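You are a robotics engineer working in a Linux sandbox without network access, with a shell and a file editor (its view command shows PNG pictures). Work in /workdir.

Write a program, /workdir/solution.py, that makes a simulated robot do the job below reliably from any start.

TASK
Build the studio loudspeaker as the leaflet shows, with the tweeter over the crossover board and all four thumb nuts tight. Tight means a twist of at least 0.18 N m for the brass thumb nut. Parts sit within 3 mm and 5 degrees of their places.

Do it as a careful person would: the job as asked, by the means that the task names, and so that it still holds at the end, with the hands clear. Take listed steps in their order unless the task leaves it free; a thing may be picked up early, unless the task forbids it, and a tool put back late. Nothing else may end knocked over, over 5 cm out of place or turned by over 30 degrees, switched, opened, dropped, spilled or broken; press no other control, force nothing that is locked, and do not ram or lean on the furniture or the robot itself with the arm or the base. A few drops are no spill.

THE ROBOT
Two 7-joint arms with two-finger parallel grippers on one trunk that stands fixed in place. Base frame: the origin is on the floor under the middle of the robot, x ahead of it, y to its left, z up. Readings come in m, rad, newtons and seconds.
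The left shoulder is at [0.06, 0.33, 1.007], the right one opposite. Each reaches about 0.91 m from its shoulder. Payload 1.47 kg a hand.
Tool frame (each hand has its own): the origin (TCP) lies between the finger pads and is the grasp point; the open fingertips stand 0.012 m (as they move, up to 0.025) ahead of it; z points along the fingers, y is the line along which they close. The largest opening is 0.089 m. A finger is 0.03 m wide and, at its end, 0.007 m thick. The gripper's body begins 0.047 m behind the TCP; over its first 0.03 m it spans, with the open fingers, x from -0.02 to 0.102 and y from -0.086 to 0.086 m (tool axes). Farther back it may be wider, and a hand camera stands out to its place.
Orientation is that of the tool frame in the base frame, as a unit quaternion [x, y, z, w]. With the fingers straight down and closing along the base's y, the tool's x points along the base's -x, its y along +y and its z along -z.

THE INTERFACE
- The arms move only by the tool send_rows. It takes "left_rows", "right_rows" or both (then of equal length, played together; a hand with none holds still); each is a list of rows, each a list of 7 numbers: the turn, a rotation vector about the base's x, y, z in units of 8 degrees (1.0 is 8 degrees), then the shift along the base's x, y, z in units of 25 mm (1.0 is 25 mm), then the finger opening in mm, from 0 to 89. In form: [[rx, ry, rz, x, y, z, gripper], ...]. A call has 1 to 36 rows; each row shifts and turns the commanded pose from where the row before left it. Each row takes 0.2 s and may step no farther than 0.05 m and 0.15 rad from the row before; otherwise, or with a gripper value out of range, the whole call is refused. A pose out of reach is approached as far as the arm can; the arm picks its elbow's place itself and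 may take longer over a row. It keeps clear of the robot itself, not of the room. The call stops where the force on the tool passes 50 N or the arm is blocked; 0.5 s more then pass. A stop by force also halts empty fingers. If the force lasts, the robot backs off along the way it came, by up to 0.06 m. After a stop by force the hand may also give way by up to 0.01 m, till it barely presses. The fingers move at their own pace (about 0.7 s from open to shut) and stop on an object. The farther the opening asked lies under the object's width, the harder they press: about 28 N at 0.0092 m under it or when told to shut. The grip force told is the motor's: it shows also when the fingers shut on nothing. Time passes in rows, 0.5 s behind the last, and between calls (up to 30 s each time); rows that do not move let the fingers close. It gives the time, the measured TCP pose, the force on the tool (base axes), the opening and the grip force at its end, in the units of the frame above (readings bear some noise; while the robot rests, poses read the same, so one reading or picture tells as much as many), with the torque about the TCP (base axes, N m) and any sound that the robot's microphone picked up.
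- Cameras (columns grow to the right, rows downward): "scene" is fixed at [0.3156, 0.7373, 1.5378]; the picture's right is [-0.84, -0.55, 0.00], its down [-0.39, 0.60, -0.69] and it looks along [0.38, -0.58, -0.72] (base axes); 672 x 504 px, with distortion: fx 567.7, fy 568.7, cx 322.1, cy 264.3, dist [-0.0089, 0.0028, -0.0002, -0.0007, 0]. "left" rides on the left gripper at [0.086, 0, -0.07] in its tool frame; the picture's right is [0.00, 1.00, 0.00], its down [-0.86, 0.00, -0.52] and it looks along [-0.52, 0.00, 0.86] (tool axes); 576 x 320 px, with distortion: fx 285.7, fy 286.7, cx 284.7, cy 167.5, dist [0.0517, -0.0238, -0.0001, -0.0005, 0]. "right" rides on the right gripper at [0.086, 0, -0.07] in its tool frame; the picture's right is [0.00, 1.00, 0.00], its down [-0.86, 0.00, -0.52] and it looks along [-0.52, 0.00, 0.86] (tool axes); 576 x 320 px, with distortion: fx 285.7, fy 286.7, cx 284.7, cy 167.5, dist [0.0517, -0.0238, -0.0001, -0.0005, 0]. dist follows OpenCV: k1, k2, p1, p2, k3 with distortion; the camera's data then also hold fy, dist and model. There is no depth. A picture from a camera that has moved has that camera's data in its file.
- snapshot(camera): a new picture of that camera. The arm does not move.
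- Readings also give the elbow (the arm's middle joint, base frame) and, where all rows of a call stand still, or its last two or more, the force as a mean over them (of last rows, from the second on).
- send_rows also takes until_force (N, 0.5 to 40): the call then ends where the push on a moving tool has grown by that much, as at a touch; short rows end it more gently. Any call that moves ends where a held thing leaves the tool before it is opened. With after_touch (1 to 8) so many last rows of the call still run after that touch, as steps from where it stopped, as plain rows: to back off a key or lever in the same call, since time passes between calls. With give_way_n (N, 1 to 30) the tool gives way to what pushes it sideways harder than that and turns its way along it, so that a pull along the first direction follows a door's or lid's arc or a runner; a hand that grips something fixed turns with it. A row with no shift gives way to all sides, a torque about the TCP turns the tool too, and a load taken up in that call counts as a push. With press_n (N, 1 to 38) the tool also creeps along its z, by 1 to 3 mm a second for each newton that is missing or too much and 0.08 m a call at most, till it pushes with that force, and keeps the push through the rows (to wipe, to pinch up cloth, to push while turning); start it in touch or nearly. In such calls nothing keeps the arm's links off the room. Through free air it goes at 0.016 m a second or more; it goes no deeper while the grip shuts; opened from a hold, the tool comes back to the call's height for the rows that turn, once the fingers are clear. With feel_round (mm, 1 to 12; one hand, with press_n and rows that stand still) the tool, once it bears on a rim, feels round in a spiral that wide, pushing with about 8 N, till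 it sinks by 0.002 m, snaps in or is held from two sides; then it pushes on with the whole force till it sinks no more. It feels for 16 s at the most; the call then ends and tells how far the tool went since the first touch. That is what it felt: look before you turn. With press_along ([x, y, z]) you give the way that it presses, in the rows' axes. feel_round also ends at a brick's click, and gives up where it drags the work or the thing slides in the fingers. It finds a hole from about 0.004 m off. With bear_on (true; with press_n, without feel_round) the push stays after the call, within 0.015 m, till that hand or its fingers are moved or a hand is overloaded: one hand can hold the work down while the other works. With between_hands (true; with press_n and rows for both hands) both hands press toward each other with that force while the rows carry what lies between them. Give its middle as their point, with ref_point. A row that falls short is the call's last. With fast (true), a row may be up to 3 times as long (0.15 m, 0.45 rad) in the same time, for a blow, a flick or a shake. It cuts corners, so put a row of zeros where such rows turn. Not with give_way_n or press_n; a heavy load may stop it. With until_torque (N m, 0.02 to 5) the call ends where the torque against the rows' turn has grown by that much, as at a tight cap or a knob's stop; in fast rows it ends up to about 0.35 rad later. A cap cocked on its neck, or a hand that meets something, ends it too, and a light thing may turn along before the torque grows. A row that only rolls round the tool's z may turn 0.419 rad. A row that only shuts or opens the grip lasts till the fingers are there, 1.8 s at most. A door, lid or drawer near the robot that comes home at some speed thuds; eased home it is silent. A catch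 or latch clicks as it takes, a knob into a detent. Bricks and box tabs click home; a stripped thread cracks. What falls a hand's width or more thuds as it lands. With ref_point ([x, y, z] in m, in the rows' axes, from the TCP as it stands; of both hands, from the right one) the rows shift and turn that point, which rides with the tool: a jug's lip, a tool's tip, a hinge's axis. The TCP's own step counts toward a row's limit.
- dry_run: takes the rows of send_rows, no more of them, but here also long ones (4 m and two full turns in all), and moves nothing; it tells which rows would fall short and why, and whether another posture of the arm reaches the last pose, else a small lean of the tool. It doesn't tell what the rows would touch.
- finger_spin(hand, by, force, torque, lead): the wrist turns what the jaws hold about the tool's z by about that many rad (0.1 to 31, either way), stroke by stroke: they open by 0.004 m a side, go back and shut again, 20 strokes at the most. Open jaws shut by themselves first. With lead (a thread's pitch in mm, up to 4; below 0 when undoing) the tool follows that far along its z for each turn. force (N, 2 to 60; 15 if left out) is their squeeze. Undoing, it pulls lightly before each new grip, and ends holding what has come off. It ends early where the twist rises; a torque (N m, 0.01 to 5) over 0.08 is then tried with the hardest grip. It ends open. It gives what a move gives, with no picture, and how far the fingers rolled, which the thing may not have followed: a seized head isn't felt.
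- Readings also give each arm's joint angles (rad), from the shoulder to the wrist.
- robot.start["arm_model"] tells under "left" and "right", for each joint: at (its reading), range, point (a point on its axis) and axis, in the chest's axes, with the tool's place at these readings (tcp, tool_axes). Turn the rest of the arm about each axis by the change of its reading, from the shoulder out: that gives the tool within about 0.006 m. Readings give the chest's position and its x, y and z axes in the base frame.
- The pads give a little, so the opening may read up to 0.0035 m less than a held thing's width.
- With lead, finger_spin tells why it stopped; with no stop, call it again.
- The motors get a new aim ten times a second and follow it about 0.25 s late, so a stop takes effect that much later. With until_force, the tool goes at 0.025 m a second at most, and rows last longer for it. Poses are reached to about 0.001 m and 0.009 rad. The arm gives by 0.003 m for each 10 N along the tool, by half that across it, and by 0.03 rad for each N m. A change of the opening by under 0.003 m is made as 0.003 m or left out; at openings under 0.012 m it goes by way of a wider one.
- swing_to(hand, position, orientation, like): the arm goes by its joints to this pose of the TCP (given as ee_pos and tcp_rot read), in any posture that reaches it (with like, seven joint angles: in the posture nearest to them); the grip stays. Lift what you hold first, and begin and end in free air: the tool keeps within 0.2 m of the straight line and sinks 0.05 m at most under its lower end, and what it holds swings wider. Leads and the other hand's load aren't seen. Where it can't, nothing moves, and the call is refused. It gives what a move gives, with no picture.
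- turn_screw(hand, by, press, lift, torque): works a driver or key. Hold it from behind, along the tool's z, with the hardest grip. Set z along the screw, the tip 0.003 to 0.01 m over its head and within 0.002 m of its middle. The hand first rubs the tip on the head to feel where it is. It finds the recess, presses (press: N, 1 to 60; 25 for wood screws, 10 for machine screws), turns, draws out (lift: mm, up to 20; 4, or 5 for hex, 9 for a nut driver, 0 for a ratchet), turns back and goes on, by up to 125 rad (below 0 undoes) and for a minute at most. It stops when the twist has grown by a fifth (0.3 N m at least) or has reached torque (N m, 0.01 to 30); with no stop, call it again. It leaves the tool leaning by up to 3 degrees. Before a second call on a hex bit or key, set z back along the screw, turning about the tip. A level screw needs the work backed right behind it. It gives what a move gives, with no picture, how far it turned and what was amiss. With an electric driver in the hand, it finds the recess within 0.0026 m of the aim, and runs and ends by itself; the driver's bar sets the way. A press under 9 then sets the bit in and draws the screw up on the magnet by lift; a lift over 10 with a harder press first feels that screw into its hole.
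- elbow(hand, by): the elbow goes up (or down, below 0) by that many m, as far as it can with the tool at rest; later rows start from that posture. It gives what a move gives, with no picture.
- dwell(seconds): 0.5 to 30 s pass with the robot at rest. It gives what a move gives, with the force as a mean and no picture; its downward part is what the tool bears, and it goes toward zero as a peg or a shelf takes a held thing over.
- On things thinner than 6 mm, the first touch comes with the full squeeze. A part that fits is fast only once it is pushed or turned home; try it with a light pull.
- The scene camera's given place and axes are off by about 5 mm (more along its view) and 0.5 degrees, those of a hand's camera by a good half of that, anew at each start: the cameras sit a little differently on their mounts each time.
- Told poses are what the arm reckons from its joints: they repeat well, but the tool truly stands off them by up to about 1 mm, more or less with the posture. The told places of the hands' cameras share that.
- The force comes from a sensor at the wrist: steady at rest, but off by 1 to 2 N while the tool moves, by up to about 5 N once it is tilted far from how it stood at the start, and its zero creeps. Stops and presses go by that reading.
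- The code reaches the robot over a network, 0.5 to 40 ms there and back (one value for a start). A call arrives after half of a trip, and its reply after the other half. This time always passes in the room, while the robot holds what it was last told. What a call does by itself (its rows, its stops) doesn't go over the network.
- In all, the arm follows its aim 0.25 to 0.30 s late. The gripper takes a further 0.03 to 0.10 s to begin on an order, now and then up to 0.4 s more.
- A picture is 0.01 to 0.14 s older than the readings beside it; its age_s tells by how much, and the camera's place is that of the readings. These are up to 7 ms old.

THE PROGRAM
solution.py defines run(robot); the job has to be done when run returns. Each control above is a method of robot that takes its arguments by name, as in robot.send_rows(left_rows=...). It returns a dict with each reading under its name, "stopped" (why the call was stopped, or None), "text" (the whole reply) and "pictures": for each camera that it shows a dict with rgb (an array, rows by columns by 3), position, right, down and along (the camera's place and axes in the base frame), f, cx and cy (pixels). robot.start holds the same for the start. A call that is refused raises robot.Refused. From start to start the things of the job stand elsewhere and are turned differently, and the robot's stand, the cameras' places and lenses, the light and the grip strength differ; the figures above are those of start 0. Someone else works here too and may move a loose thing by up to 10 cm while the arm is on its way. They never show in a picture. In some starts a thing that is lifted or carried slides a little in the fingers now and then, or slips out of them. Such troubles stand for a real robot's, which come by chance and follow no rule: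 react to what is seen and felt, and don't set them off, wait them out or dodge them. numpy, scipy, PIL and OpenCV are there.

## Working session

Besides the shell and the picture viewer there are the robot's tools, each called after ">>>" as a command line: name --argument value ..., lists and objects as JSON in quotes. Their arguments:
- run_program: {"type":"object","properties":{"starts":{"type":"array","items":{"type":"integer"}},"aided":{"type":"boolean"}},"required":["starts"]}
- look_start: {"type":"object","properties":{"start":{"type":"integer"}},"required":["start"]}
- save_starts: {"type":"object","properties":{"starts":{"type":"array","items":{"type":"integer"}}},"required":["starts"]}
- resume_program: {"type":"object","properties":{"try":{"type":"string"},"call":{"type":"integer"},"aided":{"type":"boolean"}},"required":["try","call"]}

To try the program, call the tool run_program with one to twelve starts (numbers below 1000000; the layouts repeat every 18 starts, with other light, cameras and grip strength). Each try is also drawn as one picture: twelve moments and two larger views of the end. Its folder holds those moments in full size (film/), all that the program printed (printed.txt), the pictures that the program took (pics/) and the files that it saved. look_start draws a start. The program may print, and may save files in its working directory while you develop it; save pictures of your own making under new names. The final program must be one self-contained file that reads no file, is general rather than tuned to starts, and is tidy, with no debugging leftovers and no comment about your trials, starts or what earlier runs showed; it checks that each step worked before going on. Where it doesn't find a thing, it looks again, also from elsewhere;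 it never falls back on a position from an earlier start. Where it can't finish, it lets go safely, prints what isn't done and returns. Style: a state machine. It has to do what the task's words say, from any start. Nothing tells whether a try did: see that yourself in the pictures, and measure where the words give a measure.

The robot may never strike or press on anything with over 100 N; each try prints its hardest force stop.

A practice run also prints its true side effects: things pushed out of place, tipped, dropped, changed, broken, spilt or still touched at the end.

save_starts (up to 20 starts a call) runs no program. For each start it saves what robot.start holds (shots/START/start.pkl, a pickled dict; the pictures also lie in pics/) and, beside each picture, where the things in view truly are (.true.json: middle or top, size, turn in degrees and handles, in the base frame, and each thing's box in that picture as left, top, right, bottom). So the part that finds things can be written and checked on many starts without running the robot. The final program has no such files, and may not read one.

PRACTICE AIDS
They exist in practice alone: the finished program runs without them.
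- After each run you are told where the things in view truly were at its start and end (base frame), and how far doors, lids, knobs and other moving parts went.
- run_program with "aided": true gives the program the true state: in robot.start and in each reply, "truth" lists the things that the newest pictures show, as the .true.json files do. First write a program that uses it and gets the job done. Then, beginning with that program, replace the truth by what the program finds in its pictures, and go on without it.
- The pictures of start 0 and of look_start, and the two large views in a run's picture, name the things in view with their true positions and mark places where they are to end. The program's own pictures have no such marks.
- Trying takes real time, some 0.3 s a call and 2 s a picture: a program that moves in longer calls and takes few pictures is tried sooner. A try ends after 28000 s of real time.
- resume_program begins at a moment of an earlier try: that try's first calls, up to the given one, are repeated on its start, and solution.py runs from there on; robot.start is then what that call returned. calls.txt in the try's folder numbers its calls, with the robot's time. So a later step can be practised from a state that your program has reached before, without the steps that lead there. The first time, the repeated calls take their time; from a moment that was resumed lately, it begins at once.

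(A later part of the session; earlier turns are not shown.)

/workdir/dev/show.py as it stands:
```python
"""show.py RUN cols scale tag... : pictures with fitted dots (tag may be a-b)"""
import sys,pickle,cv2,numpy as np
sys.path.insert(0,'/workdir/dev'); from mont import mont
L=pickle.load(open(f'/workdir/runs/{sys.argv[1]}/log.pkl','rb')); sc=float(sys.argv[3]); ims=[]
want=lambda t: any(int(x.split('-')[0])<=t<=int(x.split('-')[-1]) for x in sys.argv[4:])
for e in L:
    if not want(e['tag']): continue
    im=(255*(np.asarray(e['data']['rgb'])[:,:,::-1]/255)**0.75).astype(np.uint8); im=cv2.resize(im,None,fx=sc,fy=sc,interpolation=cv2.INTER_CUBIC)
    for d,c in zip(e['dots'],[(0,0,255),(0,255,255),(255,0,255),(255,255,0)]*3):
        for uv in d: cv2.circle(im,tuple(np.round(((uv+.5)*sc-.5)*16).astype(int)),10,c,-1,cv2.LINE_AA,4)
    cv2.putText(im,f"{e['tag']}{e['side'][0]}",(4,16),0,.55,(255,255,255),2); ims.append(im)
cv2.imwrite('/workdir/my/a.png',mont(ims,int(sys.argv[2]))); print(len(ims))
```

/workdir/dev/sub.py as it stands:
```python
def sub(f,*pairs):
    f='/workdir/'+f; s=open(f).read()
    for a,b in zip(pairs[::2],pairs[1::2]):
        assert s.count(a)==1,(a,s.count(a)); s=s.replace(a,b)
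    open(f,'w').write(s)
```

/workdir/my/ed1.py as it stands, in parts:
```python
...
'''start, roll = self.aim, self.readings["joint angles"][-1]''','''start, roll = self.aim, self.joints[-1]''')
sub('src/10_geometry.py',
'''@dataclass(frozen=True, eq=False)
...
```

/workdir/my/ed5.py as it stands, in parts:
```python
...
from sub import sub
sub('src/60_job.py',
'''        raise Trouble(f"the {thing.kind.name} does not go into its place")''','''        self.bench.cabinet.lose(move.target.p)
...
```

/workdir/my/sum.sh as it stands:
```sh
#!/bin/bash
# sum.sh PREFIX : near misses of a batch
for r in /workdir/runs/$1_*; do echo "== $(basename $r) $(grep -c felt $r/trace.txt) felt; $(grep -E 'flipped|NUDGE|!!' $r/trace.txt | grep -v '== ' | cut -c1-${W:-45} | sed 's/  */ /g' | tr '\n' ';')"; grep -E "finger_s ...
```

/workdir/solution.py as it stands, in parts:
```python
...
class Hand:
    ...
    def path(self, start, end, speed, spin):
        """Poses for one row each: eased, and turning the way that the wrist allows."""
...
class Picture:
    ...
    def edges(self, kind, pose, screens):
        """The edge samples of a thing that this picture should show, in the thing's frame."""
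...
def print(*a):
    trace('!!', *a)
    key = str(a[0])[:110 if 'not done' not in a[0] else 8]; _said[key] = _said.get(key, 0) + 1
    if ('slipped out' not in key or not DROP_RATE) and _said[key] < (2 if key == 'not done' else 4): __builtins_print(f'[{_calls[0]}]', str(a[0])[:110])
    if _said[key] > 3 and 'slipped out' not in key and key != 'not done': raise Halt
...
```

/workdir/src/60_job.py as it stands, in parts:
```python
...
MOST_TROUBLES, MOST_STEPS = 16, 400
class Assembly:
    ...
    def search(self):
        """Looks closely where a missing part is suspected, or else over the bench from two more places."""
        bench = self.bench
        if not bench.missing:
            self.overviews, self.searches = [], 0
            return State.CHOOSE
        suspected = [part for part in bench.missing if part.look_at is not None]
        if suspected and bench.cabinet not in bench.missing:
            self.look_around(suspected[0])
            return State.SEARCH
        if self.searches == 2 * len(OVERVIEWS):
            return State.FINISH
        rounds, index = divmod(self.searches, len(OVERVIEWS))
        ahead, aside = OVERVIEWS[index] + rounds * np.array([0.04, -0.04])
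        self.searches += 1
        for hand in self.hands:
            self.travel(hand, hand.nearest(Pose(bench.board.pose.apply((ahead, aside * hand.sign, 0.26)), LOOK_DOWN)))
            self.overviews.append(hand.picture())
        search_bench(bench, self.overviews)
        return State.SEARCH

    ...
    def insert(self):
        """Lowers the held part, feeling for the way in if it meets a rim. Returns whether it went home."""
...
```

```bash
cd /workdir; my/sum.sh 049 2>&1 | cut -c1-330
```

```text
== 049_start111 0 felt; [398] !! fit: the held thing has slipped out;[458] !! fit: the held thing has slipped out;
- - - - - - - - OK SLIP 0.21 N m OK OK OK OK OK OK OK OK OK OK 
== 049_start112 2 felt; [146] flipped [ 0.55 0.14 0.05 2.12 2.1;
- - - - - - - - OK OK OK OK OK OK OK OK OK OK OK OK 
== 049_start113 0 felt; 
- - - - - - - - OK SLIP 0.21 N m OK SLIP 0.22 N m OK OK OK OK OK OK OK OK 
== 049_start114 0 felt; [91] !! fit: the held thing has slipped out;[102] NUDGE damping block [0.6458 0.0254 0.79;[246] !! fit: the held thing has slipped out;[435] !! fit: the held thing has slipped out;[548] !! take: the fingers met something on t;
- - - - - - - - - OK OK OK OK OK OK OK OK OK OK OK OK 
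== 049_start115 3 felt; [243] !! fit: the held thing has slipped out;[312] !! fit: the held thing has slipped out;[532] !! fit: the held thing has slipped out;[556] !! fit: the held thing has slipped out;[580] !! fit: the held thing has slipped out;
- - - - - - - - OK OK OK OK OK OK OK OK OK OK OK OK 
== 049_start116 1 felt; [50] !! set_down: the held thing has slipped ;[318] flipped [ 0.89 0.11 -0.25 2.12 2.5;
- - - - - - - - OK SLIP 0.25 N m OK OK OK OK OK OK OK OK OK OK 
== 049_start117 0 felt; 
- - - - - - - - OK OK OK OK OK OK OK OK OK OK OK OK 
== 049_start118 2 felt; [126] !! set_down: the held thing has slipped;
- - - - - - - - OK SLIP 0.23 N m OK OK OK OK OK OK OK OK OK OK 
== 049_start119 1 felt; [167] flipped [ 0.34 0.16 0.26 2.09 2.2;
- - - - - - - - OK OK OK OK OK OK OK OK OK OK OK OK 
== 049_start120 3 felt; [184] flipped [ 0.43 0.14 0.17 2.12 2.1;
- - - - - - - - OK OK OK OK OK OK OK OK OK OK OK OK 
== 049_start121 2 felt; [226] !! fit: the held thing has slipped out;
- - - - - - - - OK OK OK OK OK OK OK OK OK OK OK OK 
== 049_start122 1 felt; 
- - - - - - - - OK OK OK OK OK OK OK OK OK OK OK OK 
```

```bash
cd /workdir && cat my/g.sh; W=190 my/g.sh 049_start115 505 625 | grep -v "== \|carry" | head -60
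```

```text
#!/bin/bash
# g.sh RUN [from [to]] : short story of a run
awk -F'[][]' -v a=${2:-0} -v b=${3:-99999} '$2>=a && $2<=b' /workdir/runs/$1/trace.txt | grep -E "${P:-FIT |RELAY|SLIDE |!!|drop|TRUTH}" | grep -v "== \|not done" | sed -E 's/\(stopped in row ([0-9]+) \([a-z]+ hand\): the held.*/slip r\1/; s/the [a-z]+ arm did not get where it was sent//; s/ \[[0-9, ]+\] \[\(/ truth /; s/ +/ /g' | cut -c1-${W:-130}
[520] FIT thumb nut (0.507,0.040,t0) right g0 h-180/0>h31/0 ease 7.4 to (0.572,-0.065,t0)
[532] !! fit: the held thing has slipped out
[544] drop thumb nut [ 0.516 -0.0626 0.7649] [538, 540, 542, 544] []
[544] FIT thumb nut (0.515,-0.055,t0) left g0 h-150/0>h-29/0 ease 6.5 to (0.572,-0.065,t0)
[556] !! fit: the held thing has slipped out
[569] drop thumb nut [ 0.527 -0.0608 0.7649] [563, 565, 567, 569] []
[569] FIT thumb nut (0.518,-0.056,t0) left g0 h-150/0>h-29/0 ease 8.3 to (0.572,-0.065,t0)
[580] !! fit: the held thing has slipped out
[593] drop thumb nut [ 0.5177 -0.0587 0.7649] [587, 589, 591, 593] []
[593] FIT thumb nut (0.518,-0.058,t0) left g0 h-150/0>h-29/0 ease 8.0 to (0.572,-0.065,t0)
[608] drop thumb nut [ 0.5173 -0.0595 0.7649] [602, 604, 606, 608] []
[608] FIT thumb nut (0.518,-0.058,t0) left g0 h-150/0>h-29/0 ease 6.5 to (0.572,-0.065,t0)
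```

```bash
cd /workdir && awk -F'[][]' '$2>=520 && $2<=630' runs/049_start115/trace.txt | cut -c1-230 | grep -v "== CHOOSE\|== SEARCH\|== RECOVER" | head -70; python3 dev/show.py 049_start115 3 0.85 545-560 570-582 594-600 609-622
```

```text
[520]   work 0.69 395 [-0.08  0.39 -0.11] 0.01
[520]   nut 0.54 0.31 112 [-0.3802 -0.3221  0.1295]
[520] FIT thumb nut (0.507,0.040,t0) right g0 h-180/0>h31/0 ease 7.4 to (0.572,-0.065,t0)
[520] == TAKE
[523]   look again 0.91 0.91 57 [ 0.7986  0.1056 -0.076 ] 0
[526]   look again 0.89 0.88 114 [ 0.14 -0.02  0.7 ] 0
[530]   grip 0.026 28.1 [0.4 0.2 0. ] [-0.13  0.37 -0.06] [0.314 0.651 0.435]
[531] == FIT
[531]   carry 13 40 65 72 72 79 112 126 133 133 142
[532]     ~ send_rows stopped in row 16 (right hand): the held thing left the tool; the commanded pose is now the measured one | 
[532] !! fit: the held thing has slipped out
[544]   drop thumb nut [ 0.516  -0.0626  0.7649] [538, 540, 542, 544] []
[544]   found L 0.67 [ 0.5149 -0.0546  0.7499] 0
[544] FIT thumb nut (0.515,-0.055,t0) left g0 h-150/0>h-29/0 ease 6.5 to (0.572,-0.065,t0)
[544] == TAKE
[547]   look again 0.89 0.89 57 [-0.91 -1.53 -0.08] 0
[550]   look again 0.72 0.65 114 [-0.21  0.5  -0.69] 0
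[553]   grip 0.026 28.1 [-1.   1.1  0.1] [-0.21 -0.78 -0.26] [0.319 0.71  0.466]
[554] == FIT
[554]   carry 47 72 79 79 94 126 133 133 142
[556]     ~ send_rows stopped in row 15 (left hand): the held thing left the tool; the commanded pose is now the measured one | 
[556] !! fit: the held thing has slipped out
[569]   drop thumb nut [ 0.527  -0.0608  0.7649] [563, 565, 567, 569] []
[569]   found R 0.74 [ 0.5183 -0.0562  0.7516] 0
[569] FIT thumb nut (0.518,-0.056,t0) left g0 h-150/0>h-29/0 ease 8.3 to (0.572,-0.065,t0)
[569] == TAKE
[572]   look again 0.91 0.91 57 [-0.7  -1.63 -0.1 ] 0
[575]   look again 0.86 0.86 111 [-0.03  0.06 -1.06] 0
[578]   grip 0.0248 28 [-0.7  1.1  0.2] [ 0.3841 -0.304  -0.4011] [0.382 0.702 0.386]
[579] == FIT
[579]   carry 72 95 95 95 95 126 133 133 142
[580]     ~ send_rows stopped in row 4 (left hand): the held thing left the tool; the commanded pose is now the measured one | 
[580] !! fit: the held thing has slipped out
[593]   drop thumb nut [ 0.5177 -0.0587  0.7649] [587, 589, 591, 593] []
[593]   found R 0.75 [ 0.5178 -0.0578  0.7513] 0
[593] FIT thumb nut (0.518,-0.058,t0) left g0 h-150/0>h-29/0 ease 8.0 to (0.572,-0.065,t0)
[593] == TAKE
[596]   look again 0.95 0.95 57 [-0.44 -1.69 -0.1 ] 0
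[599]   look again 0.54 0.42 114 [-0.8625  0.1216 -0.936 ] 0
[608]   drop thumb nut [ 0.5173 -0.0595  0.7649] [602, 604, 606, 608] []
[608]   found L 0.77 [ 0.5177 -0.0577  0.7499] 0
[608] FIT thumb nut (0.518,-0.058,t0) left g0 h-150/0>h-29/0 ease 6.5 to (0.572,-0.065,t0)
[608] == TAKE
[611]   look again 0.88 0.88 57 [-0.58 -1.43 -0.07] 0
[614]   look again 0.81 0.75 114 [-0.22 -0.11 -1.03] 0
[617]   grip 0.0252 27.9 [-1.1  1.1  0.2] [-0.3376 -0.4754 -0.7384] [0.387 0.703 0.384]
[618] == FIT
[618]   carry 55 96 96 96 96 127 133 133 142
[621]   load 0.35 46 [-0.59  1.51 -0.07] [ 0.    0.01 -0.  ]
[621]   load 0.32 40 [-2.79  0.44  1.74] [ 0.    0.21 -0.  ]
[621]   work 0.95 262 [-0.88 -1.22  0.35] -0.14
[621]   align [ -1.97   0.29 -14.29] [-0.03  0.01 -0.36]
[626]   load 0.15 39 [-0.    0.03 -0.  ] [ 0.  0. -0.]
[626]   load 0.35 40 [-1.22  0.4   0.64] [ 0.01  1.26 -0.  ]
[626]   work 0.97 504 [ 0.05 -0.01  0.07] -0.01
[626]   align [ 0.26 -0.21 -0.22] [ 0.08 -0.02 -0.26]
[627]   short by 14.92 [-1.   0.8  0.2] [ 0.14 -0.49]
[628]     ~ send_rows stopped in row 2 (left hand): it sank and bears again, or is held from two sides; the commanded pose is now the measured one | 
[628]   felt; short by 6.016 [-0.8  1.2 -0.1] [2.74 1.31]
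9
```

View /workdir/my/a.png

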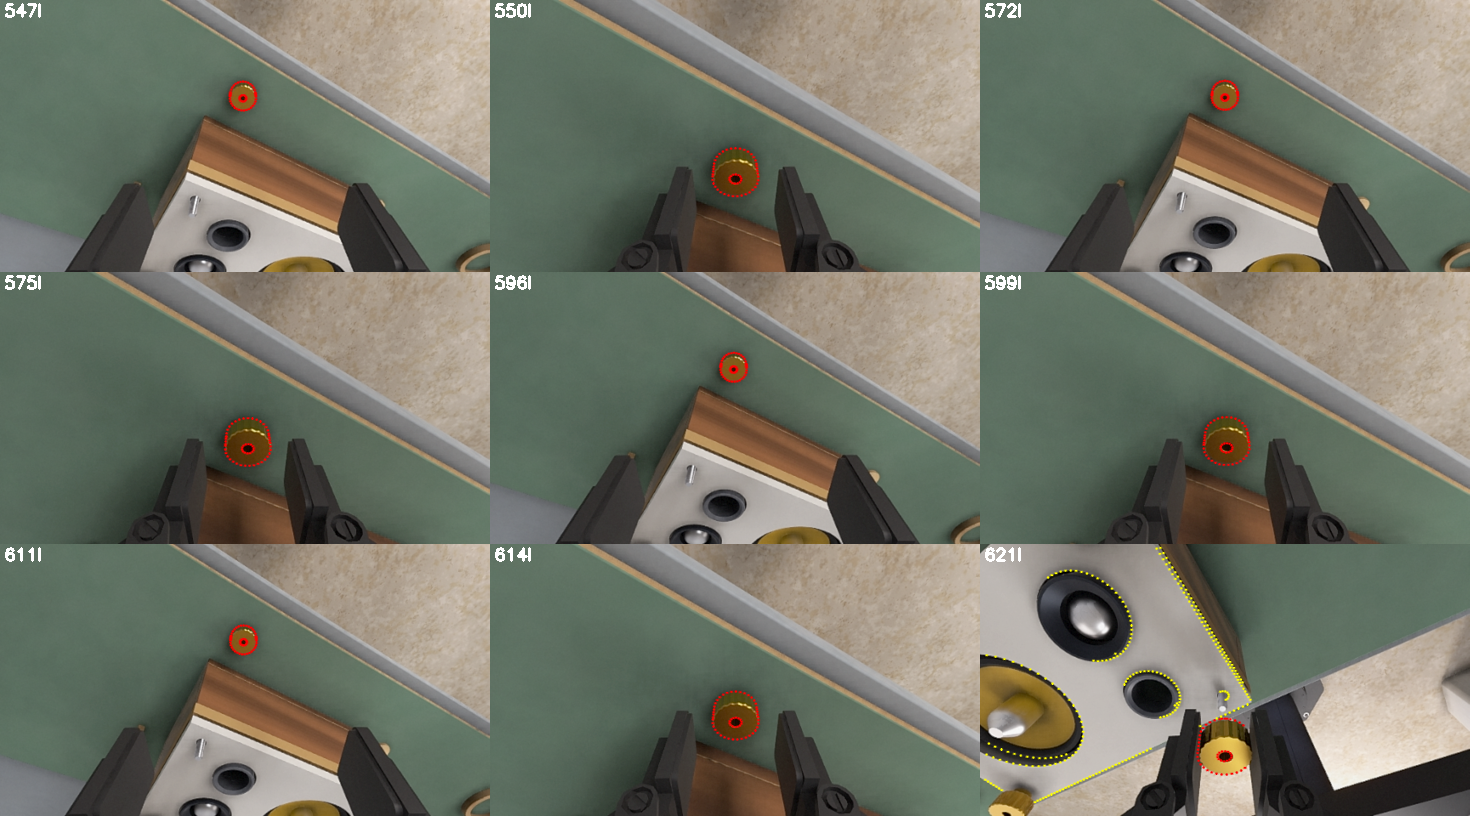

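>>> run_program --starts '[123,124,125,126,127,128,129,130,131,132,133,134]'

```text
start 123: the program ran to its end; ended at 2000 s after 642 calls; force stops 0; side effects: none; picture: runs/050_start123/film.png
truly, at the start (base frame, m): crossover board middle [0.58, 0.24, 0.769], turned -102.0 degrees; damping block middle [0.56, -0.18, 0.767], turned -90.0 degrees; baffle board middle [0.735, 0.295, 0.774], turned -90.0 degrees; woofer middle [0.565, 0.36, 0.784], turned -90.0 degrees; tweeter middle [0.609, -0.288, 0.769], turned -126.0 degrees; bass port tube middle [0.588, 0.069, 0.78], turned -3.0 degrees; loudspeaker face plate middle [0.735, -0.255, 0.772], turned -90.0 degrees; brass thumb nut middle [0.536, -0.238, 0.761], turned 108.0 degrees; brass thumb nut middle [0.535, 0.035, 0.761], turned 116.0 degrees; brass thumb nut middle [0.501, 0.246, 0.761], turned 170.0 degrees; brass thumb nut middle [0.571, -0.118, 0.761], turned 161.0 degrees; loudspeaker kit board middle [0.655, 0.02, 0.754], turned -90.0 degrees; loudspeaker cabinet middle [0.717, 0.02, 0.814], turned -90.0 degrees
truly, at the end (base frame, m): baffle board middle [0.638, -0.003, 0.844], turned -89.0 degrees; woofer middle [0.638, 0.035, 0.842], turned -119.0 degrees; tweeter middle [0.662, -0.059, 0.847], turned -97.0 degrees; bass port tube middle [0.606, -0.06, 0.836], turned -39.0 degrees; loudspeaker face plate middle [0.638, -0.003, 0.857], turned -89.0 degrees; brass thumb nut middle [0.694, -0.098, 0.87], turned 65.0 degrees; brass thumb nut middle [0.581, 0.093, 0.87], turned -25.0 degrees; brass thumb nut middle [0.693, 0.094, 0.87], turned 64.0 degrees; brass thumb nut middle [0.582, -0.099, 0.87], turned -72.0 degrees
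calls 642 pics 149 cpu 163

start 124: the program ran to its end; ended at 2028 s after 708 calls; force stops 0; side effects: none; picture: runs/050_start124/film.png
truly, at the start (base frame, m): crossover board middle [0.521, 0.215, 0.769], turned 65.0 degrees; damping block middle [0.583, -0.408, 0.767], turned 96.0 degrees; baffle board middle [0.735, 0.295, 0.774], turned -90.0 degrees; woofer middle [0.531, 0.454, 0.784], turned 172.0 degrees; tweeter middle [0.594, -0.297, 0.769], turned 127.0 degrees; bass port tube middle [0.6, 0.116, 0.78], turned -144.0 degrees; loudspeaker face plate middle [0.735, -0.255, 0.772], turned -90.0 degrees; brass thumb nut middle [0.576, -0.103, 0.761], turned 12.0 degrees; brass thumb nut middle [0.481, -0.13, 0.761], turned -79.0 degrees; brass thumb nut middle [0.825, -0.073, 0.761], turned -67.0 degrees; brass thumb nut middle [0.502, 0.027, 0.761], turned -171.0 degrees
truly, at the end (base frame, m): baffle board middle [0.636, -0.001, 0.844], turned -90.0 degrees; woofer middle [0.636, 0.037, 0.842], turned 126.0 degrees; tweeter middle [0.659, -0.057, 0.847], turned 157.0 degrees; bass port tube middle [0.603, -0.056, 0.836], turned -135.0 degrees; loudspeaker face plate middle [0.636, -0.001, 0.857], turned -90.0 degrees; brass thumb nut middle [0.693, -0.098, 0.87], turned -15.0 degrees; brass thumb nut middle [0.693, 0.094, 0.87], turned -152.0 degrees; brass thumb nut middle [0.581, 0.095, 0.87], turned 32.0 degrees; brass thumb nut middle [0.581, -0.097, 0.87], turned 67.0 degrees
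[57] set_down: the held thing has slipped out
calls 708 pics 155 cpu 153

start 125: the program ran to its end; ended at 2148 s after 694 calls; force stops 0; side effects: none; picture: runs/050_start125/film.png
truly, at the start (base frame, m): crossover board middle [0.576, 0.249, 0.769], turned 158.0 degrees; damping block middle [0.515, 0.129, 0.767], turned -177.0 degrees; baffle board middle [0.735, 0.345, 0.774], turned -90.0 degrees; woofer middle [0.553, 0.49, 0.784], turned -5.0 degrees; tweeter middle [0.594, -0.288, 0.769], turned -135.0 degrees; bass port tube middle [0.601, 0.371, 0.78], turned 91.0 degrees; loudspeaker face plate middle [0.735, -0.205, 0.772], turned -90.0 degrees; brass thumb nut middle [0.62, -0.172, 0.761], turned 24.0 degrees; brass thumb nut middle [0.579, 0.13, 0.761], turned -170.0 degrees; brass thumb nut middle [0.502, -0.265, 0.761], turned 75.0 degrees; loudspeaker kit board middle [0.655, 0.07, 0.754], turned -90.0 degrees; loudspeaker cabinet middle [0.717, 0.07, 0.814], turned -90.0 degrees
truly, at the end (base frame, m): baffle board middle [0.623, 0.049, 0.844], turned -90.0 degrees; woofer middle [0.623, 0.087, 0.842], turned -52.0 degrees; tweeter middle [0.646, -0.007, 0.847], turned -105.0 degrees; bass port tube middle [0.59, -0.007, 0.836], turned 61.0 degrees; loudspeaker face plate middle [0.623, 0.05, 0.857], turned -90.0 degrees; brass thumb nut middle [0.567, 0.145, 0.87], turned 142.0 degrees; brass thumb nut middle [0.679, -0.047, 0.87], turned 18.0 degrees; brass thumb nut middle [0.679, 0.145, 0.87], turned 95.0 degrees; brass thumb nut middle [0.567, -0.047, 0.87], turned 90.0 degrees; loudspeaker cabinet middle [0.623, 0.049, 0.814], turned -90.0 degrees; loudspeaker kit board middle [0.655, 0.07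, 0.754], turned -90.0 degrees
[125] fit: the held thing has slipped out
calls 694 pics 152 cpu 146

start 126: the program ran to its end; ended at 1829 s after 585 calls; force stops 0; side effects: none; picture: runs/050_start126/film.png
truly, at the start (base frame, m): crossover board middle [0.584, 0.353, 0.769], turned 79.0 degrees; damping block middle [0.535, -0.014, 0.767], turned 3.0 degrees; baffle board middle [0.735, 0.395, 0.774], turned -90.0 degrees; woofer middle [0.565, 0.46, 0.784], turned -90.0 degrees; tweeter middle [0.522, -0.198, 0.769], turned 51.0 degrees; bass port tube middle [0.501, 0.1, 0.78], turned -31.0 degrees; loudspeaker face plate middle [0.735, -0.155, 0.772], turned -90.0 degrees; brass thumb nut middle [0.639, -0.154, 0.761], turned 0.0 degrees; brass thumb nut middle [0.598, -0.135, 0.761], turned -88.0 degrees; brass thumb nut middle [0.481, 0.194, 0.761], turned 178.0 degrees; brass thumb nut middle [0.546, -0.105, 0.761], turned 139.0 degrees; loudspeaker kit board middle [0.655, 0.12, 0.754], turned -90.0 degrees; loudspeaker cabinet middle [0.717, 0.12, 0.814], turned -90.0 degrees
truly, at the end (base frame, m): baffle board middle [0.62, 0.075, 0.844], turned -90.0 degrees; woofer middle [0.62, 0.113, 0.842], turned -120.0 degrees; tweeter middle [0.644, 0.019, 0.847], turned 66.0 degrees; bass port tube middle [0.587, 0.019, 0.836], turned -166.0 degrees; loudspeaker face plate middle [0.62, 0.075, 0.857], turned -90.0 degrees; brass thumb nut middle [0.677, -0.021, 0.87], turned -1.0 degrees; brass thumb nut middle [0.565, -0.021, 0.87], turned -75.0 degrees; brass thumb nut middle [0.677, 0.171, 0.87], turned 45.0 degrees; brass thumb nut middle [0.565, 0.171, 0.87], turned 172.0 degrees; loudspeaker cabinet middle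 [0.621, 0.075, 0.814], turned -90.0 degrees; loudspeaker kit board middle [0.655, 0.12, 0.754], turned -90.0 degrees
calls 585 pics 131 cpu 131

start 127: the program ran to its end; ended at 1931 s after 672 calls; force stops 0; side effects: none; picture: runs/050_start127/film.png
truly, at the start (base frame, m): crossover board middle [0.563, 0.32, 0.769], turned -90.0 degrees; damping block middle [0.55, -0.114, 0.767], turned 35.0 degrees; baffle board middle [0.735, 0.395, 0.774], turned -90.0 degrees; woofer middle [0.578, 0.558, 0.784], turned 56.0 degrees; tweeter middle [0.521, -0.256, 0.769], turned 6.0 degrees; bass port tube middle [0.559, 0.13, 0.78], turned 169.0 degrees; loudspeaker face plate middle [0.735, -0.155, 0.772], turned -90.0 degrees; brass thumb nut middle [0.53, 0.181, 0.761], turned -176.0 degrees; brass thumb nut middle [0.535, 0.064, 0.761], turned -94.0 degrees; brass thumb nut middle [0.564, -0.011, 0.761], turned 148.0 degrees; brass thumb nut middle [0.595, -0.29, 0.761], turned -57.0 degrees
truly, at the end (base frame, m): baffle board middle [0.596, 0.105, 0.844], turned -90.0 degrees; woofer middle [0.596, 0.142, 0.842], turned 11.0 degrees; tweeter middle [0.619, 0.049, 0.847], turned 22.0 degrees; bass port tube middle [0.564, 0.048, 0.836], turned 154.0 degrees; loudspeaker face plate middle [0.596, 0.104, 0.857], turned -90.0 degrees; brass thumb nut middle [0.652, 0.2, 0.87], turned 60.0 degrees; brass thumb nut middle [0.54, 0.009, 0.87], turned -62.0 degrees; brass thumb nut middle [0.54, 0.201, 0.87], turned 112.0 degrees; brass thumb nut middle [0.652, 0.008, 0.87], turned -42.0 degrees; loudspeaker cabinet middle [0.596, 0.104, 0.814], turned -90.0 degrees; loudspeaker kit board middle [0.655, 0.12, 0.754], turned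 -90.0 degrees
calls 672 pics 155 cpu 150

start 128: the program ran to its end; ended at 1966 s after 657 calls; force stops 0; side effects: none; picture: runs/050_start128/film.png
truly, at the start (base frame, m): crossover board middle [0.583, -0.094, 0.769], turned 168.0 degrees; damping block middle [0.587, -0.244, 0.767], turned -63.0 degrees; baffle board middle [0.735, 0.245, 0.774], turned -90.0 degrees; woofer middle [0.527, 0.392, 0.784], turned -106.0 degrees; tweeter middle [0.579, -0.451, 0.769], turned -84.0 degrees; bass port tube middle [0.488, -0.051, 0.78], turned -11.0 degrees; loudspeaker face plate middle [0.735, -0.305, 0.772], turned -90.0 degrees; brass thumb nut middle [0.542, 0.025, 0.761], turned -63.0 degrees; brass thumb nut middle [0.483, -0.235, 0.761], turned -159.0 degrees; brass thumb nut middle [0.762, -0.17, 0.761], turned 91.0 degrees; brass thumb nut middle [0.492, -0.191, 0.761], turned 8.0 degrees; loudspeaker kit board middle [0.655, -0.03, 0.754], turned -90.0 degrees; loudspeaker cabinet middle [0.717, -0.03, 0.814], turned -90.0 degrees
truly, at the end (base frame, m): baffle board middle [0.613, -0.059, 0.844], turned -91.0 degrees; woofer middle [0.614, -0.02, 0.842], turned -152.0 degrees; tweeter middle [0.636, -0.115, 0.847], turned -54.0 degrees; bass port tube middle [0.58, -0.115, 0.836], turned -26.0 degrees; loudspeaker face plate middle [0.613, -0.058, 0.857], turned -91.0 degrees; brass thumb nut middle [0.668, -0.155, 0.87], turned -142.0 degrees; brass thumb nut middle [0.556, -0.154, 0.87], turned 141.0 degrees; brass thumb nut middle [0.559, 0.038, 0.87], turned 29.0 degrees; brass thumb nut middle [0.671, 0.037, 0.87], turned 3.0 degrees; loudspeaker cabinet middle [0.613, -0.058, 0.814], turned -91.0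 degrees; blue patch lead middle [0.805, 0.589, 0.743]
calls 657 pics 142 cpu 237

start 129: the program ran to its end; ended at 1861 s after 626 calls; force stops 0; side effects: none; picture: runs/050_start129/film.png
truly, at the start (base frame, m): crossover board middle [0.504, 0.233, 0.769], turned 174.0 degrees; damping block middle [0.535, -0.027, 0.767], turned 79.0 degrees; baffle board middle [0.735, 0.295, 0.774], turned -90.0 degrees; woofer middle [0.564, 0.439, 0.784], turned 75.0 degrees; tweeter middle [0.578, -0.363, 0.769], turned 87.0 degrees; bass port tube middle [0.521, 0.142, 0.78], turned -154.0 degrees; loudspeaker face plate middle [0.735, -0.255, 0.772], turned -90.0 degrees; brass thumb nut middle [0.604, 0.261, 0.761], turned 152.0 degrees; brass thumb nut middle [0.564, 0.047, 0.761], turned 37.0 degrees; brass thumb nut middle [0.618, -0.11, 0.761], turned 3.0 degrees; brass thumb nut middle [0.589, 0.155, 0.761], turned -115.0 degrees; loudspeaker kit board middle [0.655, 0.02, 0.754], turned -90.0 degrees; loudspeaker cabinet middle [0.717, 0.02, 0.814], turned -90.0 degrees
truly, at the end (base frame, m): baffle board middle [0.638, 0.008, 0.844], turned -90.0 degrees; woofer middle [0.638, 0.046, 0.842], turned 31.0 degrees; tweeter middle [0.661, -0.048, 0.847], turned 115.0 degrees; bass port tube middle [0.605, -0.048, 0.836], turned 169.0 degrees; loudspeaker face plate middle [0.638, 0.008, 0.857], turned -90.0 degrees; brass thumb nut middle [0.582, 0.103, 0.87], turned 79.0 degrees; brass thumb nut middle [0.583, -0.089, 0.87], turned 6.0 degrees; brass thumb nut middle [0.695, -0.089, 0.87], turned -28.0 degrees; brass thumb nut middle [0.694, 0.103, 0.87], turned 100.0 degrees
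calls 626 pics 138 cpu 146

start 130: the program ran to its end; ended at 1829 s after 607 calls; force stops 0; side effects: none; picture: runs/050_start130/film.png
truly, at the start (base frame, m): crossover board middle [0.563, 0.22, 0.769], turned -90.0 degrees; damping block middle [0.547, -0.141, 0.767], turned 9.0 degrees; baffle board middle [0.735, 0.295, 0.774], turned -90.0 degrees; woofer middle [0.516, 0.428, 0.784], turned 126.0 degrees; tweeter middle [0.619, -0.349, 0.769], turned -3.0 degrees; bass port tube middle [0.57, 0.054, 0.78], turned 23.0 degrees; loudspeaker face plate middle [0.735, -0.255, 0.772], turned -90.0 degrees; brass thumb nut middle [0.622, -0.145, 0.761], turned 142.0 degrees; brass thumb nut middle [0.512, -0.265, 0.761], turned -118.0 degrees; brass thumb nut middle [0.487, 0.073, 0.761], turned 65.0 degrees; brass thumb nut middle [0.487, 0.172, 0.761], turned 132.0 degrees
truly, at the end (base frame, m): baffle board middle [0.635, -0.003, 0.844], turned -89.0 degrees; woofer middle [0.635, 0.034, 0.842], turned 82.0 degrees; tweeter middle [0.659, -0.059, 0.847], turned 28.0 degrees; bass port tube middle [0.603, -0.059, 0.836], turned 39.0 degrees; loudspeaker face plate middle [0.635, -0.003, 0.857], turned -90.0 degrees; brass thumb nut middle [0.581, -0.099, 0.87], turned -96.0 degrees; brass thumb nut middle [0.579, 0.093, 0.87], turned -125.0 degrees; brass thumb nut middle [0.693, -0.098, 0.87], turned -11.0 degrees; brass thumb nut middle [0.691, 0.094, 0.87], turned 31.0 degrees
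calls 607 pics 133 cpu 125

start 131: the program ran to its end; ended at 1942 s after 678 calls; force stops 0; side effects: none; picture: runs/050_start131/film.png
truly, at the start (base frame, m): crossover board middle [0.534, 0.278, 0.769], turned -180.0 degrees; damping block middle [0.533, -0.393, 0.767], turned 45.0 degrees; baffle board middle [0.735, 0.295, 0.774], turned -90.0 degrees; woofer middle [0.523, 0.434, 0.784], turned -134.0 degrees; tweeter middle [0.612, -0.285, 0.769], turned -95.0 degrees; bass port tube middle [0.486, -0.029, 0.78], turned 21.0 degrees; loudspeaker face plate middle [0.735, -0.255, 0.772], turned -90.0 degrees; brass thumb nut middle [0.546, 0.078, 0.761], turned -123.0 degrees; brass thumb nut middle [0.617, -0.084, 0.761], turned 25.0 degrees; brass thumb nut middle [0.563, -0.064, 0.761], turned 83.0 degrees; brass thumb nut middle [0.488, -0.099, 0.761], turned -50.0 degrees; loudspeaker kit board middle [0.655, 0.02, 0.754], turned -90.0 degrees; loudspeaker cabinet middle [0.717, 0.02, 0.814], turned -90.0 degrees
truly, at the end (base frame, m): baffle board middle [0.633, -0.002, 0.844], turned -90.0 degrees; woofer middle [0.634, 0.036, 0.842], turned -179.0 degrees; tweeter middle [0.656, -0.058, 0.847], turned -66.0 degrees; bass port tube middle [0.6, -0.058, 0.836], turned 17.0 degrees; loudspeaker face plate middle [0.634, -0.002, 0.857], turned -90.0 degrees; brass thumb nut middle [0.578, -0.098, 0.87], turned 72.0 degrees; brass thumb nut middle [0.69, -0.098, 0.87], turned -5.0 degrees; brass thumb nut middle [0.578, 0.094, 0.87], turned -10.0 degrees; brass thumb nut middle [0.69, 0.094, 0.87], turned -118.0 degrees
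[460] fit: the held thing has slipped out
calls 678 pics 149 cpu 161

start 132: the program ran to its end; ended at 2153 s after 661 calls; force stops 0; side effects: none; picture: runs/050_start132/film.png
truly, at the start (base frame, m): crossover board middle [0.572, 0.241, 0.769], turned -40.0 degrees; damping block middle [0.603, -0.339, 0.767], turned -23.0 degrees; baffle board middle [0.735, 0.295, 0.774], turned -90.0 degrees; woofer middle [0.544, 0.448, 0.784], turned 119.0 degrees; tweeter middle [0.498, -0.348, 0.769], turned 123.0 degrees; bass port tube middle [0.52, 0.135, 0.78], turned -10.0 degrees; loudspeaker face plate middle [0.735, -0.255, 0.772], turned -90.0 degrees; brass thumb nut middle [0.867, 0.049, 0.749], turned -158.0 degrees; brass thumb nut middle [0.523, -0.125, 0.761], turned -98.0 degrees; brass thumb nut middle [0.489, -0.036, 0.761], turned -159.0 degrees; brass thumb nut middle [0.483, -0.249, 0.761], turned 132.0 degrees; loudspeaker kit board middle [0.655, 0.02, 0.754], turned -90.0 degrees; loudspeaker cabinet middle [0.717, 0.02, 0.814], turned -90.0 degrees
truly, at the end (base frame, m): baffle board middle [0.637, -0.001, 0.844], turned -89.0 degrees; woofer middle [0.637, 0.037, 0.842], turned 75.0 degrees; tweeter middle [0.662, -0.056, 0.847], turned 171.0 degrees; bass port tube middle [0.606, -0.058, 0.836], turned -41.0 degrees; loudspeaker face plate middle [0.637, -0.001, 0.857], turned -89.0 degrees; brass thumb nut middle [0.582, -0.098, 0.87], turned -128.0 degrees; brass thumb nut middle [0.579, 0.094, 0.87], turned -29.0 degrees; brass thumb nut middle [0.691, 0.095, 0.87], turned 144.0 degrees; brass thumb nut middle [0.694, -0.097, 0.87], turned 84.0 degrees
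[209] fit: the held thing has slipped out
[298] fit: the held thing has slipped out
calls 661 pics 148 cpu 168

start 133: the program ran to its end; ended at 1919 s after 653 calls; force stops 0; side effects: none; picture: runs/050_start133/film.png
truly, at the start (base frame, m): crossover board middle [0.563, 0.27, 0.769], turned -90.0 degrees; damping block middle [0.527, -0.097, 0.767], turned -116.0 degrees; baffle board middle [0.735, 0.345, 0.774], turned -90.0 degrees; woofer middle [0.565, 0.41, 0.784], turned -90.0 degrees; tweeter middle [0.612, -0.201, 0.769], turned 146.0 degrees; bass port tube middle [0.828, 0.185, 0.78], turned -175.0 degrees; loudspeaker face plate middle [0.735, -0.205, 0.772], turned -90.0 degrees; brass thumb nut middle [0.58, 0.033, 0.761], turned -46.0 degrees; brass thumb nut middle [0.482, -0.237, 0.761], turned -70.0 degrees; brass thumb nut middle [0.485, -0.188, 0.761], turned 123.0 degrees; brass thumb nut middle [0.508, 0.039, 0.761], turned 94.0 degrees
truly, at the end (base frame, m): baffle board middle [0.628, 0.035, 0.844], turned -90.0 degrees; woofer middle [0.628, 0.073, 0.842], turned -135.0 degrees; tweeter middle [0.652, -0.021, 0.847], turned 162.0 degrees; bass port tube middle [0.595, -0.022, 0.836], turned 169.0 degrees; loudspeaker face plate middle [0.628, 0.034, 0.857], turned -90.0 degrees; brass thumb nut middle [0.573, -0.062, 0.87], turned -67.0 degrees; brass thumb nut middle [0.572, 0.13, 0.87], turned -79.0 degrees; brass thumb nut middle [0.685, -0.061, 0.87], turned 100.0 degrees; brass thumb nut middle [0.684, 0.131, 0.87], turned -131.0 degrees; loudspeaker cabinet middle [0.629, 0.034, 0.814], turned -90.0 degrees; loudspeaker kit board middle [0.655, 0.07, 0.754], turned -90.0 degrees
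[70] set_down: the held thing has slipped out
[442] set_down: the held thing has slipped out
calls 653 pics 150 cpu 158

start 134: the program ran to its end; ended at 1945 s after 682 calls; force stops 0; side effects: none; picture: runs/050_start134/film.png
truly, at the start (base frame, m): crossover board middle [0.509, 0.29, 0.769], turned 169.0 degrees; damping block middle [0.53, -0.246, 0.767], turned 157.0 degrees; baffle board middle [0.735, 0.345, 0.774], turned -90.0 degrees; woofer middle [0.565, 0.41, 0.784], turned -90.0 degrees; tweeter middle [0.522, -0.051, 0.769], turned 77.0 degrees; bass port tube middle [0.59, 0.043, 0.78], turned 78.0 degrees; loudspeaker face plate middle [0.735, -0.205, 0.772], turned -90.0 degrees; brass thumb nut middle [0.502, 0.143, 0.761], turned -25.0 degrees; brass thumb nut middle [0.615, -0.196, 0.761], turned 64.0 degrees; brass thumb nut middle [0.844, 0.045, 0.752], turned 86.0 degrees; brass thumb nut middle [0.526, 0.015, 0.761], turned 162.0 degrees
truly, at the end (base frame, m): baffle board middle [0.645, 0.024, 0.844], turned -90.0 degrees; woofer middle [0.645, 0.061, 0.842], turned -135.0 degrees; tweeter middle [0.668, -0.033, 0.847], turned -59.0 degrees; bass port tube middle [0.611, -0.032, 0.836], turned 123.0 degrees; loudspeaker face plate middle [0.645, 0.024, 0.857], turned -90.0 degrees; brass thumb nut middle [0.701, 0.12, 0.87], turned -167.0 degrees; brass thumb nut middle [0.7, -0.072, 0.87], turned 28.0 degrees; brass thumb nut middle [0.588, -0.071, 0.87], turned 22.0 degrees; brass thumb nut middle [0.589, 0.121, 0.87], turned 152.0 degrees; loudspeaker kit board middle [0.655, 0.07, 0.754], turned -90.0 degrees; loudspeaker cabinet middle [0.645, 0.024, 0.814], turned -90.0 degrees
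calls 682 pics 148 cpu 142
```

```bash
cd /workdir; my/sum.sh 050 2>&1 | cut -c1-250; grep -h "== TIGHTEN" -c runs/050_*/trace.txt | tr '\n' ' '
```

```text
== 050_start123 1 felt; 
- - - - - - - - OK OK OK OK OK OK OK OK OK OK OK OK 
== 050_start124 1 felt; [57] !! set_down: the held thing has slipped ;[199] flipped [ 0.51 0.14 0.09 2.11 2.1;
- - - - - - - - OK OK OK OK OK OK OK OK OK OK OK OK 
== 050_start125 0 felt; [125] !! fit: the held thing has slipped out;
- - - - - - - - OK OK OK OK OK OK OK OK - OK OK OK OK OK OK OK OK 
== 050_start126 1 felt; 
- - - - - - - - OK OK OK OK OK OK OK OK OK OK OK OK 
== 050_start127 2 felt; 
- - - - - - - - OK SLIP 0.24 N m OK OK OK OK OK OK OK OK OK OK 
== 050_start128 2 felt; [303] flipped [ 0.28 0.07 0.14 2.14 -2.6;
- - - - - - - - OK OK OK OK OK OK OK OK OK OK OK OK 
== 050_start129 2 felt; 
- - - - - - - - OK SLIP 0.25 N m OK OK OK OK OK OK OK OK OK OK 
== 050_start130 1 felt; [126] flipped [ 0.46 0.14 0.13 2.11 2.2;
- - - - - - - - OK SLIP 0.24 N m OK OK OK OK OK OK OK OK OK OK 
== 050_start131 1 felt; [460] !! fit: the held thing has slipped out;
- - - - - - - - OK OK OK SLIP 0.23 N m OK OK OK OK OK OK OK OK 
== 050_start132 3 felt; [209] !! fit: the held thing has slipped out;[298] !! fit: the held thing has slipped out;
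- - - - - - - - OK SLIP 0.23 N m OK OK OK OK OK OK OK OK OK OK 
== 050_start133 1 felt; [70] !! set_down: the held thing has slipped ;[442] !! set_down: the held thing has slipped;
- - - - - - - - OK OK OK OK OK OK OK OK OK OK OK OK 
== 050_start134 2 felt; 
- - - - - - - - OK OK OK OK OK OK OK OK OK OK OK OK 
12 12 17 12 12 12 12 12 12 12 12 12 
```

```bash
cd /workdir && grep -A400 -m1 "== TIGHTEN" runs/050_start125/trace.txt | grep -v "== \|work" | cut -c1-330 | sed 's/the twist at the wrist rose to the torque asked for/OK/' | sed -n 10,40p
```

```text
[537]   nut 0.86 0.82 112 [-0.02 -0.83  1.01]
[541]     ~ finger_spin OK | 
[541]   spun 7.749 6 {'torque': 0.26} [-0.04, 0.03, 0.0] [-0.16 -1.37 -1.2 ] 1653
[547]   nut 0.87 0.82 112 [-0.14 -0.5  -0.33]
[552]     ~ finger_spin OK | 
[552]   spun 1.588 3 {'torque': 0.26} [-0.03, -0.05, 0.01] [-0.02  0.06 -0.82] 1688
[559]   nut 0.83 0.82 111 [ 0.9177 -0.8524  0.0189]
[563]     ~ finger_spin OK | 
[563]   spun 1.082 2 {'torque': 0.26} [-0.25, -0.14, 0.0] [-0.17 -0.14  0.01] 1724
[569]   nut 0.79 0.75 114 [ 0.5851 -0.3231 -0.3486]
[574]     ~ finger_spin OK | 
[574]   spun 0.035 2 {'torque': 0.26} [-0.25, -0.15, 0.01] [ 0.3367 -0.1533 -1.0139] 1754
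[581]   nut 0.81 0.75 112 [-0.02 -0.82 -0.23]
[585]     ~ finger_spin OK | 
[585]   spun 0.192 2 {'torque': 0.26} [-0.02, -0.01, 0.01] [ 0.22 -1.38 -0.01] 1786
[591]   nut 0.88 0.86 112 [-0.1  -0.44 -0.39]
[596]     ~ finger_spin None |  ; fingers rolled: 12.566 ; strokes: 6
[596]   spun 12.57 6 {'torque': 0.26} [-0.01, -0.08, 0.01] [-0.6009 -1.044  -1.0054] 1856
[603]   nut 0.8 0.78 112 [ 0.8046 -0.7981 -0.1378]
[608]     ~ finger_spin OK | 
[608]   spun 0.192 2 {'torque': 0.26} [-0.22, -0.17, 0.01] [ 0.3852 -0.0383  0.0683] 1890
[614]   nut 0.8 0.79 113 [ 0.651  -0.3282 -0.2634]
[618]     ~ finger_spin OK | 
[618]   spun 0.017 2 {'torque': 0.26} [-0.22, -0.09, 0.0] [-0.5205 -0.3467 -0.3228] 1919
[625]   nut 0.86 0.8 112 [-0.06 -0.81 -0.22]
[629]     ~ finger_spin OK | 
[629]   spun 0.017 2 {'torque': 0.26} [-0.06, -0.08, 0.02] [ 0.09 -1.35  0.09] 1952
[635]   nut 0.85 0.82 112 [-0.24 -0.49 -0.37]
[640]     ~ finger_spin OK | 
[640]   spun 2.601 5 {'torque': 0.23} [-0.06, -0.08, 0.0] [-0.31 -0.48 -1.16] 1998
[647]   nut 0.8 0.8 112 [ 0.7978 -0.8724 -0.18  ]
```

```bash
cd /workdir && python3 - <<'E'
import sys; sys.path.insert(0,'dev')
from sub import sub
s=open('src/10_geometry.py').read()
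head='''"""Builds the studio loudspeaker in the leaflet's order, as a state machine.

The hand cameras find each thing by its colours and by fitting a model of its shape to its edges.

    SURVEY, SEARCH       find the kit, and look again for whatever is missing
    CHOOSE               decides on the next move
    TAKE                 grips a thing, for one of:
        SLIDE            draws the cabinet to where the hands reach all of it
        SET_DOWN         moves a part out of the way, or stands it upright
        FIT, CHECK       put a part in its place and look whether it sits there
    NUDGE, PRESS         free a hemmed-in part; seat a plate that hangs on its studs
    RUN_DOWN, TIGHTEN    spin the thumb nuts on, then tighten them crosswise
    RECOVER              frees the hand after a step that did not work
    FINISH               tells what is not done and takes the hands away
"""
'''
open('src/10_geometry.py','w').write(head+s)
sub('src/60_job.py','''        if suspected and bench.cabinet not in bench.missing:
''','''        if suspected and bench.cabinet not in bench.missing and self.steps < MOST_STEPS:
''')
E
python3 build.py final && python3 my/lint.py && diff my/final_043.py solution.py; OMP_NUM_THREADS=1 timeout 60 python3 -c "import solution; print('ok')"; grep -n "#" solution.py | grep -v "^[0-9]*:# ---" | sed -E 's/.*# /# /' | head -70
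```

```text
unused top run
word 968 shown = cv2.filter2D(seen, -1, mask, borderType=cv2.BORDER_CONSTANT)
word 970 score = score * np.clip((agree + 0.25 * unseen * (1 - shown)) / (0.25 + 0.75 * shown), 0, 1)
0a1,15
> """Builds the studio loudspeaker in the leaflet's order, as a state machine.
> 
> The hand cameras find each thing by its colours and by fitting a model of its shape to its edges.
> 
>     SURVEY, SEARCH       find the kit, and look again for whatever is missing
>     CHOOSE               decides on the next move
>     TAKE                 grips a thing, for one of:
>         SLIDE            draws the cabinet to where the hands reach all of it
>         SET_DOWN         moves a part out of the way, or stands it upright
>         FIT, CHECK       put a part in its place and look whether it sits there
>     NUDGE, PRESS         free a hemmed-in part; seat a plate that hangs on its studs
>     RUN_DOWN, TIGHTEN    spin the thumb nuts on, then tighten them crosswise
>     RECOVER              frees the hand after a step that did not work
>     FINISH               tells what is not done and takes the hands away
> """
1782c1797
<             except (Trouble, self.robot.Refused, ValueError) as trouble:
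---
>             except Exception as trouble:     # whatever went wrong, the hand is freed and the bench looked at again
1828c1843
<         if suspected and bench.cabinet not in bench.missing:
---
>         if suspected and bench.cabinet not in bench.missing and self.steps < MOST_STEPS:
1909c1924
<             raise Trouble("the cabinet met something on its way")
---
>             raise Trouble(f"the cabinet did not slide all the way ({stopped})")
ok
# rounding errors must not pile up
# The five helpers below take millimetres.
# midway between the pads; the fingers close across its z and come down it
# the ways that the hand may face about that z; none for any
# how far past the pads' middle the corners of the fingers may go
# how much wider the fingers come in
# how much more room it must offer to be chosen over a firmer one
# sharp edges on its faces
# the same in shallow hollows of its top
# the upper edges of walls that go down to its foot, with the thing on their left
# the solids whose outline is fitted too, if not all of them
# how loosely its edges tell its place
# the turn after which it looks the same; 0 for round things
# in degrees, at which it can lie on a level surface
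# it is fitted with the first of them
# in degrees, of the fingers against it while it is fitted
# its place in the cabinet
# how far over its place it can first touch
# the least and the greatest height over its place, in mm, at which it is let go
# tells which way round the cabinet stands
# clear of the plates' holes
# None while it is not known where it lies
# where it sits in the cabinet, once it does
# where a plate is put back
# where it has to be looked for, if it is not where it was thought to be
# how far a nut on its stud still stands over its seat
# how often the fingers have turned it without the twist rising enough
# how often it has been brought to another spot on the board
# how often a plate has been pressed down its studs
# how often it has not looked as expected since it was last held
# the tool's axes in the grasps that did not work
# what the arm can add to that when nearly straight
# of the upper arm, which creeps from move to move and costs reach
# red and blue against green on the kit board
# edges are placed in linear light, where blur does not shift them
# the weakest step in log colour, for each pixel, that counts as an edge
# the body of what the hand holds, where it hides other things
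# a wall that faces the camera shows its lower edge too
# the share of the expected edges that were found in place
# the same in the picture that agrees least
# how many edge samples should have been in view
# colour score times edge quality, for the cabinet to count as found
# the less plain ways to lie have a small handicap
# the next nut would be found in the same place
# the extremes are a right angle apart
# the tool in the thing's frame
# set if the target is a place in the cabinet
# the poses that the cabinet is slid through
# the fingers pass over the board's edge
# in a round hole a finger bears on both its corners
# it is small enough to get lost in the cabinet
# these have but one grip, and it suits their places
# ahead of the board's middle, and aside
# How far a thing may be off what is known of it: three shifts and three turns.
# how far under a thing's width the fingers are sent
# a nut is left this loose until all four are on, or the face plate would tilt
# N m; the lower ones where the fingers slip before the first is reached
# the one that is at work
# whatever went wrong, the hand is freed and the bench looked at again
# -- states
# -- moving
# -- looking
```

```bash
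cd /workdir && python3 - <<'E'
import ast
src=open('solution.py').read(); t=ast.parse(src); L=src.split('\n')
top={n.name for n in t.body if isinstance(n,(ast.FunctionDef,ast.ClassDef))}
seen=set()
for f in ast.walk(t):
    if isinstance(f,(ast.FunctionDef,ast.Lambda)):
        for x in ast.walk(f):
            n=x.id if isinstance(x,ast.Name) and isinstance(x.ctx,ast.Store) else x.arg if isinstance(x,ast.arg) else None
            if n in top and (n,x.lineno) not in seen: seen.add((n,x.lineno)); print(n,x.lineno,L[x.lineno-1].strip()[:130])
E
```

```text
unit 906 slopes = np.stack([(misses(x + 1e-4 * unit) - miss) / 1e-4 for unit in np.eye(len(x))], 1)
place 1690 if all(norm(route[-1].p - place) > 0.015 for place in tried):
first 583 for first in range(0, len(poses), ROWS_PER_CALL):
slab 1112 slab = thing.kind.solids[0]
gap 2269 for gap in (0, 3 * MM, 6 * MM, 12 * MM)), key=lambda fit: fit.quality)
```

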